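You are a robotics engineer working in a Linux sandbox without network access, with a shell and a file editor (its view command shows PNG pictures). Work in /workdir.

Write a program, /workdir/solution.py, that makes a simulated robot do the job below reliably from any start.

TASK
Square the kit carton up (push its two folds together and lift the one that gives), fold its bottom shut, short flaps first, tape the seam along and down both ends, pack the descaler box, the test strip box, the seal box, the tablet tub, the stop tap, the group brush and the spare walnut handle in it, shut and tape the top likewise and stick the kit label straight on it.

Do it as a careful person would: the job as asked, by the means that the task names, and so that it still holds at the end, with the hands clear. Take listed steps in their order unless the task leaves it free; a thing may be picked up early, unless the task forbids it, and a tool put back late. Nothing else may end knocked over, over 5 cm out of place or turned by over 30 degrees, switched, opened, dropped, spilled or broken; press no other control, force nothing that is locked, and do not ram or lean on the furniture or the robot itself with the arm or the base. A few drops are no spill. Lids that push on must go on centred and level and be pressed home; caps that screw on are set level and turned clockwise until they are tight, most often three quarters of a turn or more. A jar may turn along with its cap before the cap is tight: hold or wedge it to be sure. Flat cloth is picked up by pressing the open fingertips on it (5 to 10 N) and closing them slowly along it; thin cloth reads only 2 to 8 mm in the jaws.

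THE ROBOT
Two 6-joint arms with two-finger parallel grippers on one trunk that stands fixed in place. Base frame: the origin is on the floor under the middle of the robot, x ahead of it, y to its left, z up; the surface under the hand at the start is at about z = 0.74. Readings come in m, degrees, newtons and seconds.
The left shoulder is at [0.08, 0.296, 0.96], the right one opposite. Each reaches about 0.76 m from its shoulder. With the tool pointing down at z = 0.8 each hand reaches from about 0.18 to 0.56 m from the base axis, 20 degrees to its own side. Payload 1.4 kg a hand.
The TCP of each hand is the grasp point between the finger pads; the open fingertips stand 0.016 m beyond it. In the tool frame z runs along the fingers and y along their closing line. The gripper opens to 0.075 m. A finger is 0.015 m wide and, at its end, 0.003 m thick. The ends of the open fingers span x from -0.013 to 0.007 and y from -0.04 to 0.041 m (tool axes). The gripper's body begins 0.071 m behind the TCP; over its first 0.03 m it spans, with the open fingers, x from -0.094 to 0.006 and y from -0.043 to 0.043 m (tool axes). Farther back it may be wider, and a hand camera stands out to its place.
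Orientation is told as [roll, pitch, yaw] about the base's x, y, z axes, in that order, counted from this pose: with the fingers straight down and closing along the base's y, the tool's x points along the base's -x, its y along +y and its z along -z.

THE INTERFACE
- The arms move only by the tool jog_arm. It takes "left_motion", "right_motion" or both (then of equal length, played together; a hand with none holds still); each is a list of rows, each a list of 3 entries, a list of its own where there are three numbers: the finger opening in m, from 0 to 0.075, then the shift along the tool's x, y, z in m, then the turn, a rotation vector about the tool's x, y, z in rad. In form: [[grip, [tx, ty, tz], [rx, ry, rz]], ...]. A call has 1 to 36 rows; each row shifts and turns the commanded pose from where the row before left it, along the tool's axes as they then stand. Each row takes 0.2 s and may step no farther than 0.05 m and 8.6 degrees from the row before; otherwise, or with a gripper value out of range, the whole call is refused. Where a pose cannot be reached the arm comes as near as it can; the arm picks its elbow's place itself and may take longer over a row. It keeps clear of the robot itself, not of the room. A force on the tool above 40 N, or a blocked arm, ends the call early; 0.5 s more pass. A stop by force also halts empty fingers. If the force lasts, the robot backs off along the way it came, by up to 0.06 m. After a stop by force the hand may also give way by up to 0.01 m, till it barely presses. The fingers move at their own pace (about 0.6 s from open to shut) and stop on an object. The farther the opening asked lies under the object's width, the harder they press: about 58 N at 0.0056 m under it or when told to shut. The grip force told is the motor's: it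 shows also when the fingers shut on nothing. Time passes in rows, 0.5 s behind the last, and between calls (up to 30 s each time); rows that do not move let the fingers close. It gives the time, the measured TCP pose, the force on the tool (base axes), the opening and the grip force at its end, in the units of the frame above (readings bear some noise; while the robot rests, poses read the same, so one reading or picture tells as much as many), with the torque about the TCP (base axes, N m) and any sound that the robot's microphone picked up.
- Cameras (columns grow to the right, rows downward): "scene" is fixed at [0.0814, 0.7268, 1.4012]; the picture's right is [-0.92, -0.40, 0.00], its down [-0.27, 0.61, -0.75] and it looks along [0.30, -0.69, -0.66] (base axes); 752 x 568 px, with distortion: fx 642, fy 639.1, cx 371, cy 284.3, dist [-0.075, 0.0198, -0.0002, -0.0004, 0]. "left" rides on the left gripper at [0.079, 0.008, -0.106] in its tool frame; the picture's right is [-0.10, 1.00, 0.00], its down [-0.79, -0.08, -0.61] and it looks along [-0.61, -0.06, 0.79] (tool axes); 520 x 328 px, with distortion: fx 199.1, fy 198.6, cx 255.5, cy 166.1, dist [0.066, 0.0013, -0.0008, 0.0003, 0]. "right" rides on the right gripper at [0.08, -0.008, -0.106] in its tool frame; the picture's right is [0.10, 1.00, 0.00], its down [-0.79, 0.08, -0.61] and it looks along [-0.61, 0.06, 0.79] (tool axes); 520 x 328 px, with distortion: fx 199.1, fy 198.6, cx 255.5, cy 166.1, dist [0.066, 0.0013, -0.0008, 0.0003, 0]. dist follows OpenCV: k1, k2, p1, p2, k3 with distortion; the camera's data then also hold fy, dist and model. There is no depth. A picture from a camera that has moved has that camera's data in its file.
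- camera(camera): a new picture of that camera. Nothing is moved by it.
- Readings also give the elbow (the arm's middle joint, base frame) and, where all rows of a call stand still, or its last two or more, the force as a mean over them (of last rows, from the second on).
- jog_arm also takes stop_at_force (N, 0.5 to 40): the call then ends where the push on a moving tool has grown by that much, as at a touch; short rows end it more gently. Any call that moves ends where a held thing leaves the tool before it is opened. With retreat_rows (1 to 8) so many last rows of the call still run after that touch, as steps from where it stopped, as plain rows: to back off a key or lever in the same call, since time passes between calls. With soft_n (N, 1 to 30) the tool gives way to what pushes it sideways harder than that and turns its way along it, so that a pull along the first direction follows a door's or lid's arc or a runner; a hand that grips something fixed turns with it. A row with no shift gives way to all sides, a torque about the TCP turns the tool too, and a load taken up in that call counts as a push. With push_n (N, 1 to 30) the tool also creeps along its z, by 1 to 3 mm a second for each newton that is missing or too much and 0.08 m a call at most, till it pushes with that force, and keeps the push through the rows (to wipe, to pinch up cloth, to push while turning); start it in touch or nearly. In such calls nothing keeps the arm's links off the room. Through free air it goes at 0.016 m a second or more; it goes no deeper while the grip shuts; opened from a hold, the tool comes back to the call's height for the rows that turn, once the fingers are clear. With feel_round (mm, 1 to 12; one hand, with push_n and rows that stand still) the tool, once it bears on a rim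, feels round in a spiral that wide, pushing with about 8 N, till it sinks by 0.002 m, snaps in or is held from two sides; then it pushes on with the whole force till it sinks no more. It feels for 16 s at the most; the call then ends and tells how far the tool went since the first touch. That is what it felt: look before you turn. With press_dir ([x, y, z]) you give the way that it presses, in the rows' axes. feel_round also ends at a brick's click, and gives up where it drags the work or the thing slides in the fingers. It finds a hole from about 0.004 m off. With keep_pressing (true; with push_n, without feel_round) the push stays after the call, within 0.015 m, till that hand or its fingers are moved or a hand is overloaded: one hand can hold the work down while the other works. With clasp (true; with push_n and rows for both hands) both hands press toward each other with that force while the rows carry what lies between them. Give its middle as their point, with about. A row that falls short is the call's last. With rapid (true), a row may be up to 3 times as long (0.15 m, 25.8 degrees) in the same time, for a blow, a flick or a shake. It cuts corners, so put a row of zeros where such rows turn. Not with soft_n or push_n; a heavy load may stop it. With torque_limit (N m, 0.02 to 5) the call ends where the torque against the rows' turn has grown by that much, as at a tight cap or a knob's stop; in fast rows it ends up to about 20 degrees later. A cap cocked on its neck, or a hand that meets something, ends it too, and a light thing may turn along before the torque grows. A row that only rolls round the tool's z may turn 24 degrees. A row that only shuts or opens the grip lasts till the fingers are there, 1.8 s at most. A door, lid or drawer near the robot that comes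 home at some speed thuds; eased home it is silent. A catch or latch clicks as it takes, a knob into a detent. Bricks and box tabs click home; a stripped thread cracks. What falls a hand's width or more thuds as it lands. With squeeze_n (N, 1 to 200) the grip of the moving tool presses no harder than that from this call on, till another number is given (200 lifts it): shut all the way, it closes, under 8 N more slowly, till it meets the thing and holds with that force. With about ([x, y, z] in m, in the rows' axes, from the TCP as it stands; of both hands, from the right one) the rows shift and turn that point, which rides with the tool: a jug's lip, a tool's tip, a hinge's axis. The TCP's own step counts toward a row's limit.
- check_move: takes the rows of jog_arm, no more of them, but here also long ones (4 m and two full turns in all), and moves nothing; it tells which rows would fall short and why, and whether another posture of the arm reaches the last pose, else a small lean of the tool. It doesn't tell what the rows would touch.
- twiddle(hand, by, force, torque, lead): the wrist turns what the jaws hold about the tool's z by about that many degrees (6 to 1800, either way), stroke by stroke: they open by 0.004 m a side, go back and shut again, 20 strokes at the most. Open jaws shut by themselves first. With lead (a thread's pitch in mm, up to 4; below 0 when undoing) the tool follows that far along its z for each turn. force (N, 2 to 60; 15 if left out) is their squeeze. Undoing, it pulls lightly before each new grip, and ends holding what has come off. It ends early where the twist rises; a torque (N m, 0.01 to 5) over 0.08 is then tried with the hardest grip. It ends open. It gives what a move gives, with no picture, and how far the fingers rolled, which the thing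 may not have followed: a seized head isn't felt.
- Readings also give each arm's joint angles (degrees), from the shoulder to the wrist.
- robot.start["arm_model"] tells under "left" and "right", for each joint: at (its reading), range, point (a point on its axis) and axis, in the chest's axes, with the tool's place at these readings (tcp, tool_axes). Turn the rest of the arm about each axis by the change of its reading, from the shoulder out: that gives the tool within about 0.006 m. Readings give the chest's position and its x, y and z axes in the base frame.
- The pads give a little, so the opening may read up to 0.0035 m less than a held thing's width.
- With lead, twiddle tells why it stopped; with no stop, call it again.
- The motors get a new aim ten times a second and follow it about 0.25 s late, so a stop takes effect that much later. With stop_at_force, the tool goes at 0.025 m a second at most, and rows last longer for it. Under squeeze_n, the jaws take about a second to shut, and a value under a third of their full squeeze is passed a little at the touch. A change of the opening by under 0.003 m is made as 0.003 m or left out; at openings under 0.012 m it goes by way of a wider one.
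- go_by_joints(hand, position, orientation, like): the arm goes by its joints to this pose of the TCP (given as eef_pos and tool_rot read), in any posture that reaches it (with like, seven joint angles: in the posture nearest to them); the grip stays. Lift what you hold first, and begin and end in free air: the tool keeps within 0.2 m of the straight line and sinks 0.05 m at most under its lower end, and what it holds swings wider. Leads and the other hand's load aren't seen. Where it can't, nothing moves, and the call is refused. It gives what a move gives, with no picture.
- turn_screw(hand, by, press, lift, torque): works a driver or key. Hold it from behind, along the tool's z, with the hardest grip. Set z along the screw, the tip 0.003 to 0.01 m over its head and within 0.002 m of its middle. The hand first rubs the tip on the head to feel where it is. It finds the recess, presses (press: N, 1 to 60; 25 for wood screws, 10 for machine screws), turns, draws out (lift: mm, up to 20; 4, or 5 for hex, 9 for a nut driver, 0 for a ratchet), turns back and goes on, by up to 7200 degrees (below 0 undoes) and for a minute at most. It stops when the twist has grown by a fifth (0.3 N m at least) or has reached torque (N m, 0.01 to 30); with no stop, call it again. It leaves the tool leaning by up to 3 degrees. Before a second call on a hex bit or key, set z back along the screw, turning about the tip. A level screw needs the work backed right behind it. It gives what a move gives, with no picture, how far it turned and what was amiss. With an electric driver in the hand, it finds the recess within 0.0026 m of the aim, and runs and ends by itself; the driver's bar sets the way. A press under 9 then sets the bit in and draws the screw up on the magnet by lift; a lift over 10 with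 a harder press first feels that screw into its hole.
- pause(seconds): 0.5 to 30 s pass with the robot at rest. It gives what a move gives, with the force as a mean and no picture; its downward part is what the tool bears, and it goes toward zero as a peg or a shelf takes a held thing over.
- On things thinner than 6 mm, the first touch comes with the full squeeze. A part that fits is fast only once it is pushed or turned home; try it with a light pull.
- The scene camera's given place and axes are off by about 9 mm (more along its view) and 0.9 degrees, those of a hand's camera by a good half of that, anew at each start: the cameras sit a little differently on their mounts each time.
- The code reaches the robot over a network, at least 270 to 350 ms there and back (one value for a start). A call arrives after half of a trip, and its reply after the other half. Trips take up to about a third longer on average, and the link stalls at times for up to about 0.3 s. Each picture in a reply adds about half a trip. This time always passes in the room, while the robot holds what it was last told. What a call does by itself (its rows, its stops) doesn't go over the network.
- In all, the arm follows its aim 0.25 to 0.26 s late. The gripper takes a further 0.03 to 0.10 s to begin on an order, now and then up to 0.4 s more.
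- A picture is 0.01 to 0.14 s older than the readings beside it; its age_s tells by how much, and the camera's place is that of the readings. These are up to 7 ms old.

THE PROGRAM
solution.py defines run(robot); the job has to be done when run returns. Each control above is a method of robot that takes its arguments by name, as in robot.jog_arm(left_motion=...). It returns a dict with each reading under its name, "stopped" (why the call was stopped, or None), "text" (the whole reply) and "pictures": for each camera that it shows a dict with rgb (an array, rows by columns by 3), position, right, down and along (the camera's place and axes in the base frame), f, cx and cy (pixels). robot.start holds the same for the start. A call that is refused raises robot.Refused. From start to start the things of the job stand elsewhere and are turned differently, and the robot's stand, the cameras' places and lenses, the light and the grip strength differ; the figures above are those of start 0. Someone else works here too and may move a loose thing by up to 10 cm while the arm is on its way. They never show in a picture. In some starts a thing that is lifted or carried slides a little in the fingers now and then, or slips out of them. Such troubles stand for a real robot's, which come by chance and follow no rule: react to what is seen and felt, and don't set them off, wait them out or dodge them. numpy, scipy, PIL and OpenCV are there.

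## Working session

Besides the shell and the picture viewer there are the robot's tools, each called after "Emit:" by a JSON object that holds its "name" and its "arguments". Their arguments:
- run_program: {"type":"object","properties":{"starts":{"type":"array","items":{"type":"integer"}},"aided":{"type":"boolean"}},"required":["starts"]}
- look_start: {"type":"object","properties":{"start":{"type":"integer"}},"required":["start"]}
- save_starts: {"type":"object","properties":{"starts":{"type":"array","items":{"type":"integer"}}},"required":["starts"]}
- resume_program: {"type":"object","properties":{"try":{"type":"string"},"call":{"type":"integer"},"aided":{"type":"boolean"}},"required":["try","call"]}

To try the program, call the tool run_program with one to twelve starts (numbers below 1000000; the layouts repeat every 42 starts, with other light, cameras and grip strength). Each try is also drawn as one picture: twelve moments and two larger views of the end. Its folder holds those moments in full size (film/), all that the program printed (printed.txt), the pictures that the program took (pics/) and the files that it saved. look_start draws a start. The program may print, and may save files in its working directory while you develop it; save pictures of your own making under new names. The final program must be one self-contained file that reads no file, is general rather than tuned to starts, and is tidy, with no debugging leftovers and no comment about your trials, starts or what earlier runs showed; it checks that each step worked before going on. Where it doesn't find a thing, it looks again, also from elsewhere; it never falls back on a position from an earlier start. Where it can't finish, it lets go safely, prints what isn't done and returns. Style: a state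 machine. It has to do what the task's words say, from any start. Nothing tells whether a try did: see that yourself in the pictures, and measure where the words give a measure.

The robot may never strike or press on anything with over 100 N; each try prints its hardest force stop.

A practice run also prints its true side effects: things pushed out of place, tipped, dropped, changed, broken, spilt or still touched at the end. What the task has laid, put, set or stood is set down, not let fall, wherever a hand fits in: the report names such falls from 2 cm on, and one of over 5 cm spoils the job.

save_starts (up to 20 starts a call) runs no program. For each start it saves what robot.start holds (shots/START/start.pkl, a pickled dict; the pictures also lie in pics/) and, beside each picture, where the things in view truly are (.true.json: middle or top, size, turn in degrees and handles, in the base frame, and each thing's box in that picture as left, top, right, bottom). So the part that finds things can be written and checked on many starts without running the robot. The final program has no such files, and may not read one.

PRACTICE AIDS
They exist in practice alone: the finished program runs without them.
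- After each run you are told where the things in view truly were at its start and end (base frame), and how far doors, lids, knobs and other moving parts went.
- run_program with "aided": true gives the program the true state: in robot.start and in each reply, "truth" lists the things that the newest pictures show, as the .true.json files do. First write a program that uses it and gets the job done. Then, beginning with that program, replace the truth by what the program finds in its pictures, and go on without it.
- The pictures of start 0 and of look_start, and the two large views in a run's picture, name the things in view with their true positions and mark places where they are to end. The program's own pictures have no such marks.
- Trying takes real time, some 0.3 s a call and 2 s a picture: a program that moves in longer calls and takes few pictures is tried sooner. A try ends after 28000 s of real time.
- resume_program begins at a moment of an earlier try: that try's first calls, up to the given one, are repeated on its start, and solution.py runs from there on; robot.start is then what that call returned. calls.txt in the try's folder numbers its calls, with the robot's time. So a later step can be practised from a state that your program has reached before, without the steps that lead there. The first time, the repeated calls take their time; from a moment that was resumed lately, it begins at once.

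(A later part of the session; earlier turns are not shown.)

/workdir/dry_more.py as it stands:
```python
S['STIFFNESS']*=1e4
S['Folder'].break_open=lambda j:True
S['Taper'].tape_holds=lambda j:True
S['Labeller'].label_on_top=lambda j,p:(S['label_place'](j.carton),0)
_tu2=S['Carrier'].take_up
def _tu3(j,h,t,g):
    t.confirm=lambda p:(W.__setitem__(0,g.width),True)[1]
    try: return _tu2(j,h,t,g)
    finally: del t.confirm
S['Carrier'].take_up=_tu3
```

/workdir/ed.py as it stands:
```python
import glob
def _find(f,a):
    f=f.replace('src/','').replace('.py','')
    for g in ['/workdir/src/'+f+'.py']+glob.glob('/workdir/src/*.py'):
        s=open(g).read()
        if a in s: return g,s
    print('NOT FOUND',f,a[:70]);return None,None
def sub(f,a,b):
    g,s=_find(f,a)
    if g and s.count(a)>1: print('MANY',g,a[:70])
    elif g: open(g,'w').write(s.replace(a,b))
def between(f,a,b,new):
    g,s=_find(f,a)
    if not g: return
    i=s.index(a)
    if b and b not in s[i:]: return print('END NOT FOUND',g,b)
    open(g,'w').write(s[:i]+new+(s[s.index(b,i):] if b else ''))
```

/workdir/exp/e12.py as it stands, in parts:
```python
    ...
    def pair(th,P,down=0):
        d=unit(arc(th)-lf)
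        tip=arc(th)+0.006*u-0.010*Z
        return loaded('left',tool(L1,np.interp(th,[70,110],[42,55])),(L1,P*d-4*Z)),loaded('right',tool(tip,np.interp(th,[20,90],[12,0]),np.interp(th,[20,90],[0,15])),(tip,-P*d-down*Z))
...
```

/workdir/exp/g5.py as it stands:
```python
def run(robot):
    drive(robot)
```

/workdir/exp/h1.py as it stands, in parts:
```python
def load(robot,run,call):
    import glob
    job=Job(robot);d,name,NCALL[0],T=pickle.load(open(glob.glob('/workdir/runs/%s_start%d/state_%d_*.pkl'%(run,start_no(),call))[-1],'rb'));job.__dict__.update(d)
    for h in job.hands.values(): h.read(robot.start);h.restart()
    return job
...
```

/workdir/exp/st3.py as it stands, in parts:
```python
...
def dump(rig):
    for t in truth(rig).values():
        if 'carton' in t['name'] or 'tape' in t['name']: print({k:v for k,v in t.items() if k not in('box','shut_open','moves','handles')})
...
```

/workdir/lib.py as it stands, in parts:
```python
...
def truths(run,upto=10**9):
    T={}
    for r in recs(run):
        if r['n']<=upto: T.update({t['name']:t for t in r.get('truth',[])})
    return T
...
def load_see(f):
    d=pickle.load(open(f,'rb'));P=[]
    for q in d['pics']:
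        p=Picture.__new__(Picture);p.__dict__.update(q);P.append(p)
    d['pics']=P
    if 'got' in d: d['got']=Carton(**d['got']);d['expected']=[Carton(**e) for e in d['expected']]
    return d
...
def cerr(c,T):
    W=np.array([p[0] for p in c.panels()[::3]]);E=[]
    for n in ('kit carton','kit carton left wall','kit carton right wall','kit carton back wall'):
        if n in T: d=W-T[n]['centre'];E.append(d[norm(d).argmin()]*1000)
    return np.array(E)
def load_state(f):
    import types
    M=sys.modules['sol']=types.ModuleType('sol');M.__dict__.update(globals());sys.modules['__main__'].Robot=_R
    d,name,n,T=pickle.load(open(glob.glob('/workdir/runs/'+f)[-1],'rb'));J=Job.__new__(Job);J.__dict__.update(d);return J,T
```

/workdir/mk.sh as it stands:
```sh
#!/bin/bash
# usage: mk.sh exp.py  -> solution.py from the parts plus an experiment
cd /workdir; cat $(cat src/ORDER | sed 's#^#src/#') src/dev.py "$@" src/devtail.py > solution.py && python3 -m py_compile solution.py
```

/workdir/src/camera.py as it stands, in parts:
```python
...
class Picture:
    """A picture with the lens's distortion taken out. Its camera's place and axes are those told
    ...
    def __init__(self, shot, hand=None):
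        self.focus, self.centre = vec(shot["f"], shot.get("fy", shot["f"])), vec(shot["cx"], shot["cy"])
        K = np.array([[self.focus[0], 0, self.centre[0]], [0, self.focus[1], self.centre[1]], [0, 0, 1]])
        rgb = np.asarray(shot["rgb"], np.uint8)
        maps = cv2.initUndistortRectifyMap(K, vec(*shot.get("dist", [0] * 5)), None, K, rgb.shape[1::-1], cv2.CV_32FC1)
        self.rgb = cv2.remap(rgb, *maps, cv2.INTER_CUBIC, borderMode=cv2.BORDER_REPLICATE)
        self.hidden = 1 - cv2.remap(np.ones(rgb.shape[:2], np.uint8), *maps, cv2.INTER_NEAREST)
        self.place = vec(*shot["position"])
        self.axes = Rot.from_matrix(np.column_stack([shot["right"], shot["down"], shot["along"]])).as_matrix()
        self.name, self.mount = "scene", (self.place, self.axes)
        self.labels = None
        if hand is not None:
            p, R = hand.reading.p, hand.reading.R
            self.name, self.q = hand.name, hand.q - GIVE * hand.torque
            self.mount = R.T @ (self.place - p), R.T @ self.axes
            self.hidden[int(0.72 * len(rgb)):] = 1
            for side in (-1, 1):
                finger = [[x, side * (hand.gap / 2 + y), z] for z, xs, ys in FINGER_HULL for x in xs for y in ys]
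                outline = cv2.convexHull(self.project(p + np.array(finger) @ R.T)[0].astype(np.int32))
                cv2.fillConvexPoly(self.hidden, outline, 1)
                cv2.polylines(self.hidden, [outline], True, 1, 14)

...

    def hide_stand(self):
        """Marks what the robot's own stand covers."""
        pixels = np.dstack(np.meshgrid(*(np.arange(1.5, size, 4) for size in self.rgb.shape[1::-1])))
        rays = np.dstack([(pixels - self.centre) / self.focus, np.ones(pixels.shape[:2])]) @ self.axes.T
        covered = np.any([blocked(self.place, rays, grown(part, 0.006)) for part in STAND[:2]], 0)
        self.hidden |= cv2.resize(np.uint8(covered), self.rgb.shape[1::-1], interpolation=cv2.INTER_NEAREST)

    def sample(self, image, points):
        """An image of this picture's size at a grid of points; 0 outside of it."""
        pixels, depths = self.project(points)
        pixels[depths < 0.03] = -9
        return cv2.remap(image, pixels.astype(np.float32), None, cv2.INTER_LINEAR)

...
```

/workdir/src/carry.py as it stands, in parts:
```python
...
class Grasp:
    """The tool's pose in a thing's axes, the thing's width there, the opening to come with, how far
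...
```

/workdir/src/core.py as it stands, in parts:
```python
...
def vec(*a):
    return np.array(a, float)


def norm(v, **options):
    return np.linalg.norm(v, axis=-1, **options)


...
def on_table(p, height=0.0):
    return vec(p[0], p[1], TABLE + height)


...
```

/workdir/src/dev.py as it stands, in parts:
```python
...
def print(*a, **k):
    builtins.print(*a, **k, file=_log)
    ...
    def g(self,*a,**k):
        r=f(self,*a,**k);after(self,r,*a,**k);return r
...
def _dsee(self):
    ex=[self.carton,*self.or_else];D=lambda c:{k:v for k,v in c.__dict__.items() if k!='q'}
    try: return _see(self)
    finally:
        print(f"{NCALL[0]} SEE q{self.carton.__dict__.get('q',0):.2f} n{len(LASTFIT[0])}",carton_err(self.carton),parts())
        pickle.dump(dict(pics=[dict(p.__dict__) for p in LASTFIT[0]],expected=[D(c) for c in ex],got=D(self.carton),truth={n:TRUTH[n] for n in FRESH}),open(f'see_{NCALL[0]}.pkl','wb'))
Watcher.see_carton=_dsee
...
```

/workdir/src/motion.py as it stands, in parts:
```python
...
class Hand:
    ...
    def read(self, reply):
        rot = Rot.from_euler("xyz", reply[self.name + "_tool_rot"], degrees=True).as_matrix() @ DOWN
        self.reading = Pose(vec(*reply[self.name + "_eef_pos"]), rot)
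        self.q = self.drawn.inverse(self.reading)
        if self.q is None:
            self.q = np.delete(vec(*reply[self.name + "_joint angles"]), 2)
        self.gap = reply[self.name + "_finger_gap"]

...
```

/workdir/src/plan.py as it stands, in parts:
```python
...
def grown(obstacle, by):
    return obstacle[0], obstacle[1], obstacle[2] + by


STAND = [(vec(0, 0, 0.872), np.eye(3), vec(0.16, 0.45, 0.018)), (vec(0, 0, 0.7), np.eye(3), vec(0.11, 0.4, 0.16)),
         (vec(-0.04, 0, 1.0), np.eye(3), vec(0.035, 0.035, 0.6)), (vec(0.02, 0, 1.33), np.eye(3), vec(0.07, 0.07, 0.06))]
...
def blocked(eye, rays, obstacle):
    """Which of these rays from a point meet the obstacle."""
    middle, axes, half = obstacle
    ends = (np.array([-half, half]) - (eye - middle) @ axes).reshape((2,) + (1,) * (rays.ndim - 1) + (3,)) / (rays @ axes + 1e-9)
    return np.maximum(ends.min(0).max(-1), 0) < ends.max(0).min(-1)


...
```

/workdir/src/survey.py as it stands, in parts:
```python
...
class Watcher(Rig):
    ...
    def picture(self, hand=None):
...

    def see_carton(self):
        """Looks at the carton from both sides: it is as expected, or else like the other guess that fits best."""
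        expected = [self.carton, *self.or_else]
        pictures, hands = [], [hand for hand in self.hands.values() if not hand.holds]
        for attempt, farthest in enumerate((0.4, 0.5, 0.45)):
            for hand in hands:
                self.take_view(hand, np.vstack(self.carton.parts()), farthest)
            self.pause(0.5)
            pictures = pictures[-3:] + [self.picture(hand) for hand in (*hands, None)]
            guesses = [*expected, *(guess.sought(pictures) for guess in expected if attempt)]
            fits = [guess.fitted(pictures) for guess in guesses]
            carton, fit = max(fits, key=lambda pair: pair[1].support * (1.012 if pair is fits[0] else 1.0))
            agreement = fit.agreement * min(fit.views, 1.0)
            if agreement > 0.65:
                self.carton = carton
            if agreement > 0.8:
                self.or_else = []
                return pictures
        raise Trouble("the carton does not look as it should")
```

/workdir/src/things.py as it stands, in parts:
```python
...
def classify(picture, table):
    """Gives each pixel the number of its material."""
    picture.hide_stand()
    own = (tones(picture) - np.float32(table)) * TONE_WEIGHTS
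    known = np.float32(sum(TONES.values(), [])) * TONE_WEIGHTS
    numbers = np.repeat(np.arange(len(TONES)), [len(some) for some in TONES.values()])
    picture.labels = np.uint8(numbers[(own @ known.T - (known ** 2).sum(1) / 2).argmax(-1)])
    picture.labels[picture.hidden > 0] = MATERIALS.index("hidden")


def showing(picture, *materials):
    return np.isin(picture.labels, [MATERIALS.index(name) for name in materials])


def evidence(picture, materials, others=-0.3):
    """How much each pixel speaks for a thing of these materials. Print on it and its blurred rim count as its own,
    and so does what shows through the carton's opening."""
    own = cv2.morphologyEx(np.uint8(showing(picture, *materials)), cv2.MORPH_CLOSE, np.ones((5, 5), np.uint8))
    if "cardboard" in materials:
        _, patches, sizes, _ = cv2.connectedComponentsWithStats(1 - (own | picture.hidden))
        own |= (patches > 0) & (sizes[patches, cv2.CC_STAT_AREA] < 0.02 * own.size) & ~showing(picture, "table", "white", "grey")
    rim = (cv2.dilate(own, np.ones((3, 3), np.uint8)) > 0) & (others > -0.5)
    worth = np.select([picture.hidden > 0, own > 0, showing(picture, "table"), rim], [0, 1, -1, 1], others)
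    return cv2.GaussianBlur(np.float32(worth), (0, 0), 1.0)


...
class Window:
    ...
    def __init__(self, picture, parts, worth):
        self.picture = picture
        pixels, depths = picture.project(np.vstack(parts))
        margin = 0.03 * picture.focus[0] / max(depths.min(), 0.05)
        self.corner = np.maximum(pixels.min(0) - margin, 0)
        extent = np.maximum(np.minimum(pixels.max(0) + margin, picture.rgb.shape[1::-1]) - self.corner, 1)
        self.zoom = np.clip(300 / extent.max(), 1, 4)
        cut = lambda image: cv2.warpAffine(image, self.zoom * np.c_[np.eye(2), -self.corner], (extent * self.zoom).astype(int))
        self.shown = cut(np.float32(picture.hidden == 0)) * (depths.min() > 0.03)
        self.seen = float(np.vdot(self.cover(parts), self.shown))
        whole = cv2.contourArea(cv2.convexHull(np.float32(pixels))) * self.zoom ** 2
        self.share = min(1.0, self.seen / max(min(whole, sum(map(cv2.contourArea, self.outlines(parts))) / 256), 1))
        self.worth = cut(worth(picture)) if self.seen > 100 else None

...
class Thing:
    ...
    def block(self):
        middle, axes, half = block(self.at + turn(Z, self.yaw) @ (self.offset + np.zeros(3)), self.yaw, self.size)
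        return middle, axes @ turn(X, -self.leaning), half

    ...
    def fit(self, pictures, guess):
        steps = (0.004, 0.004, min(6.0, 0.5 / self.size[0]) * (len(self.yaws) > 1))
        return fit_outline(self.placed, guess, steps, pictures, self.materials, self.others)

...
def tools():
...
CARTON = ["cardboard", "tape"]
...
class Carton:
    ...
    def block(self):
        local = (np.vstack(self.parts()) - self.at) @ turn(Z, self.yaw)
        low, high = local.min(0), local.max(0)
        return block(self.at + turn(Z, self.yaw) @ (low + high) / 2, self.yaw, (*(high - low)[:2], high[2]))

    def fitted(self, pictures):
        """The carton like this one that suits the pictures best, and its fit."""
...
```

```bash
cd /workdir && python3 - <<'E'
from ed import *
between('camera','    def hide_stand(self):','    def sample(','''    def facing(self, blocks):
        """The pixels that look at one of these blocks."""
        pixels = np.dstack(np.meshgrid(*(np.arange(1.5, size, 4) for size in self.rgb.shape[1::-1])))
        rays = np.dstack([(pixels - self.centre) / self.focus, np.ones(pixels.shape[:2])]) @ self.axes.T
        met = np.any([blocked(self.place, rays, obstacle) for obstacle in blocks], 0)
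        return cv2.resize(np.uint8(met), self.rgb.shape[1::-1], interpolation=cv2.INTER_NEAREST)

''')
sub('things','    picture.hide_stand()\n','    picture.hidden |= picture.facing([grown(part, 0.006) for part in STAND[:2]])\n')
sub('camera','        self.labels = None\n','        self.labels, self.trust = None, 1.0\n')
sub('things','cut(np.float32(picture.hidden == 0))','cut(np.float32((picture.hidden == 0) * picture.trust))')
sub('things','self.worth = cut(worth(picture)) if','self.worth = cut(np.float32(worth(picture) * picture.trust)) if')
E
cat >> lib.py <<'E'
Picture.trust=1.0
E
cat > tmp/v5.py <<'E'
exec(open('/workdir/lib.py').read())
import re
out=[];half=int(sys.argv[1])
runs=[r for r in sorted(glob.glob('runs/08[357]_start*')) if r[-2:] not in('46','48') or '085' in r][half::2]
for run in runs:
    m=re.search(r'edges \(array\(\[(.*?)\]\), array\(\[(.*?)\]\)',open(run+'/log.txt').read())
    if not m: continue
    e=[vec(*map(float,g.split(','))) for g in m.groups()];lf=truths(run,110).get('leaflet')
    table=(on_table((e[0]+e[1])/2),np.eye(3),vec(*(e[1]-e[0])/2-0.008,0.001))
    L=tools()[2];L.at=on_table(lf['centre'])-0.0*X;L.yaw=lf['yaw']
    for f in sorted(glob.glob(run+'/see_*.pkl'),key=lambda f:int(f.split('_')[-1][:-4]))[::1 if '087' in run else 2]:
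        try: d=load_see(f)
        except Exception as ex: continue
        if not d['pics'] or not len(cerr(d['got'],d['truth'])): continue
        P=d['pics'];o=[]
        for v in range(4):
            for p in P:
                beyond=p.facing([table,L.block()])==0;card=cv2.dilate(np.uint8(showing(p,*CARTON)),np.ones((3,3),np.uint8))>0
                p.trust=[1.0,1-1.0*(beyond&card),1-.75*beyond,1-.8*(beyond&card)][v]
            fits=[g.fitted(P) for g in d['expected']];c,fit=max(fits,key=lambda pair: pair[1].support * (1.012 if pair is fits[0] else 1.0))
            end='top' if c.shut else 'bottom';tf=[d['truth'].get(f'kit carton {w} {end} flap',{}).get('now') for w in('front','back')]
            fe=abs(c.folds[0]+c.folds[2]-sum(tf)) if None not in tf and c.standing and c.folds[1]==90 else 0
            o.append((fit.agreement*min(fit.views,1),norm(cerr(c,d['truth'])).max(),fe,fit.views))
        out.append((f,o))
    pickle.dump(out,open(f'tmp/v5_{half}.pkl','wb'))
E
(timeout 570 python3 tmp/v5.py 0 & timeout 570 python3 tmp/v5.py 1; wait); cat > tmp/v6.py <<'E'
import pickle,numpy as np
np.set_printoptions(suppress=True,linewidth=200,precision=2)
O=sum((pickle.load(open(f'/workdir/tmp/v5_{h}.pkl','rb')) for h in(0,1)),[]);A=np.array([o for f,o in O]);ok=(A[:,:,1].min(1)<25)
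print(len(A),ok.sum());A=A[ok];F=[f for (f,o),k in zip(O,ok) if k]
for v in range(A.shape[1]):
    a=A[:,v];print(v,'agree',np.percentile(a[:,0],[1,5,50]),'err',np.percentile(a[:,1],[50,90,97,100]),'n>10',(a[:,1]>10).sum(),'fold',np.percentile(a[a[:,2]>0,2],[50,90,100]),(a[:,2]>15).sum(),'views',np.percentile(a[:,3],[1,10,50]))
E
python3 tmp/v6.py
```

```text
Traceback (most recent call last):
  File "/workdir/tmp/v5.py", line 10, in <module>
    L=tools()[2];L.at=on_table(lf['centre'])-0.0*X;L.yaw=lf['yaw']
                               ~~^^^^^^^^^^
TypeError: 'NoneType' object is not subscriptable
Traceback (most recent call last):
  File "/workdir/tmp/v5.py", line 10, in <module>
    L=tools()[2];L.at=on_table(lf['centre'])-0.0*X;L.yaw=lf['yaw']
                               ~~^^^^^^^^^^
TypeError: 'NoneType' object is not subscriptable
Traceback (most recent call last):
  File "/workdir/tmp/v6.py", line 3, in <module>
    O=sum((pickle.load(open(f'/workdir/tmp/v5_{h}.pkl','rb')) for h in(0,1)),[]);A=np.array([o for f,o in O]);ok=(A[:,:,1].min(1)<25)
  File "/workdir/tmp/v6.py", line 3, in <genexpr>
    O=sum((pickle.load(open(f'/workdir/tmp/v5_{h}.pkl','rb')) for h in(0,1)),[]);A=np.array([o for f,o in O]);ok=(A[:,:,1].min(1)<25)
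                       ~~~~^^^^^^^^^^^^^^^^^^^^^^^^^^^^^^^^^
FileNotFoundError: [Errno 2] No such file or directory: '/workdir/tmp/v5_1.pkl'
```

```bash
cd /workdir && python3 - <<'E'
s=open('tmp/v5.py').read()
s=s.replace(";lf=truths(run,110).get('leaflet')","")
s=s.replace("L=tools()[2];L.at=on_table(lf['centre'])-0.0*X;L.yaw=lf['yaw']","""st=sorted(glob.glob(run+'/state_*_clear.pkl'))
    try: L=load_state(st[0][5:])[0].leaflet
    except Exception as ex: print(run,'skip',ex);continue""")
open('tmp/v5.py','w').write(s)
E
grep -n "trust\|def facing" src/*.py lib.py; (timeout 560 python3 tmp/v5.py 0 & timeout 560 python3 tmp/v5.py 1; wait); python3 tmp/v6.py
```

```text
src/camera.py:22:        self.labels, self.trust = None, 1.0
src/camera.py:47:    def facing(self, blocks):
src/things.py:84:        self.shown = cut(np.float32((picture.hidden == 0) * picture.trust)) * (depths.min() > 0.03)
src/things.py:88:        self.worth = cut(np.float32(worth(picture) * picture.trust)) if self.seen > 100 else None
lib.py:84:Picture.trust=1.0
414 406
0 agree [0.88 0.89 0.92] err [ 3.71  7.03 11.76 18.88] n>10 20 fold [ 0.6  9.9 71.2] 6 views [1.76 2.19 2.51]
1 agree [0.88 0.89 0.92] err [ 3.67  6.3  10.03 12.61] n>10 13 fold [ 0.65  9.99 27.3 ] 6 views [1.7  2.11 2.5 ]
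2 agree [0.88 0.9  0.92] err [ 3.73  6.67 10.25 12.61] n>10 18 fold [ 0.6  9.9 24.4] 4 views [1.72 2.13 2.5 ]
3 agree [0.88 0.89 0.92] err [ 3.7   6.67 10.21 12.47] n>10 15 fold [ 0.6   9.99 24.8 ] 6 views [1.72 2.13 2.5 ]
```

```bash
cd /workdir && python3 - <<'E'
from ed import *
sub('things','self.worth = cut(np.float32(worth(picture) * picture.trust)) if','self.worth = cut(worth(picture)) if')
sub('things','return cv2.GaussianBlur(np.float32(worth), (0, 0), 1.0)','return cv2.GaussianBlur(np.float32(worth * picture.trust), (0, 0), 1.0)')
sub('survey','''    def see_carton(self):''','''    def carton_picture(self, hand):
        """A picture that counts less beyond the table, where floor and room may have the carton's colour."""
        picture, (near, far) = self.picture(hand), self.edges
        table = block((near + far) / 2, 0, (*(far - near - 0.016), 0.001))
        picture.trust = 0.25 + 0.75 * picture.facing([table, self.leaflet.block()])
        return picture

    def see_carton(self):''')
sub('survey','[self.picture(hand) for hand in (*hands, None)]','[self.carton_picture(hand) for hand in (*hands, None)]')
sub('dev',"pics=[dict(p.__dict__) for p in LASTFIT[0]],expected=[D","pics=[dict(p.__dict__,trust=np.float16(p.trust)) for p in LASTFIT[0]],expected=[D")
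E
./mk.sh exp/g5.py && cat d.sh && ./d.sh 6 | tail -15; df -h /workdir | tail -1
```

```text
#!/bin/bash
# d.sh START [from-state]: short dry-run log
cd /workdir; python3 dry.py $1 v | sed -n "1p;/ ${2:-survey}\$/,\$p" | grep -E "^==|!!|took|Error|File|Trouble|calls" | cut -c1-${W:-130} | awk '/^==/{printf "%s:%s ",$2,$4;next}{print}'; echo
147:recover   File "<string>", line 2692, in traced
  File "<string>", line 2562, in recover
  File "<string>", line 2645, in _dsee
  File "<string>", line 1298, in see_carton
  File "<string>", line 1287, in carton_picture
AttributeError: 'types.SimpleNamespace' object has no attribute 'facing'
Trouble in recover: 'types.SimpleNamespace' object has no attribute 'facing'
152:recover   File "<string>", line 2692, in traced
  File "<string>", line 2562, in recover
  File "<string>", line 2645, in _dsee
  File "<string>", line 1298, in see_carton
  File "<string>", line 1287, in carton_picture
AttributeError: 'types.SimpleNamespace' object has no attribute 'facing'
Trouble in recover: 'types.SimpleNamespace' object has no attribute 'facing'
157:recover 
/dev/vda        252G  8.8G   73G  11% /
```

```bash
cd /workdir && grep -n "SimpleNamespace" dry.py | cut -c1-260
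```

```text
32:def cal(j): j.edges=(vec(edge(),-.75),vec(edge()+.68,.54));j.park(j.left,j.right);return [types.SimpleNamespace()]*33
33:S['Watcher'].calibrate=cal;S['Watcher'].picture=lambda j,h=None:(setattr(r,'pics',r.pics+1),types.SimpleNamespace())[1];S['DRY']=True
```

```bash
cd /workdir && sed -i "33s/types.SimpleNamespace())\[1\]/types.SimpleNamespace(facing=lambda b:1.0))[1]/" dry.py && ./d.sh 6 | tail -15
```

```text
  File "<string>", line 2505, in take_label
  File "<string>", line 1280, in look_for
  File "<string>", line 2636, in g
  File "<string>", line 2658, in _spot
AttributeError: Can't get local object '<lambda>.<locals>.<lambda>'
Trouble in take_label: Can't get local object '<lambda>.<locals>.<lambda>'
815:recover 820:give_up 822:return_gun 837 took True r z[ 0.3 -0.  -1. ] tw0 gap22
  File "<string>", line 2692, in traced
  File "<string>", line 2531, in return_gun
  File "<string>", line 1280, in look_for
  File "<string>", line 2636, in g
  File "<string>", line 2658, in _spot
AttributeError: Can't get local object '<lambda>.<locals>.<lambda>'
Trouble in return_gun: Can't get local object '<lambda>.<locals>.<lambda>'
844:recover 849:return_gun 849:withdraw 
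```

```bash
cd /workdir && sed -i "33s/facing=lambda b:1.0/facing=len/" dry.py && ./d.sh 6 | tail -5 | cut -c1-900; rm -rf old/src_088; cp -r src old/src_088
```

```text
551:pack 561 took True l z[ 0.  0. -1.] tw0 gap22
571:pack 574:fold_short_flaps !! reach 588 right 4 5 -7.3 [ 0.457 -0.064  0.976] [ 26.  58.  18.  95.  73. -11.]
593:crease_short_flaps 611:bend_long_flaps 641:press_long_flaps 658:check_flaps 661:take_gun 676 took True r z[ 0.1  0.  -1. ] tw0 gap22
676:tape_seam 749:lay_gun 758:check_flaps 761:face_carton 772:face_carton 772:check_tape 772:take_label 785:stick_label 797:rub_label 812:return_gun 827 took True r z[ 0.3 -0.  -1. ] tw0 gap22
834:return_gun 834:withdraw 
```

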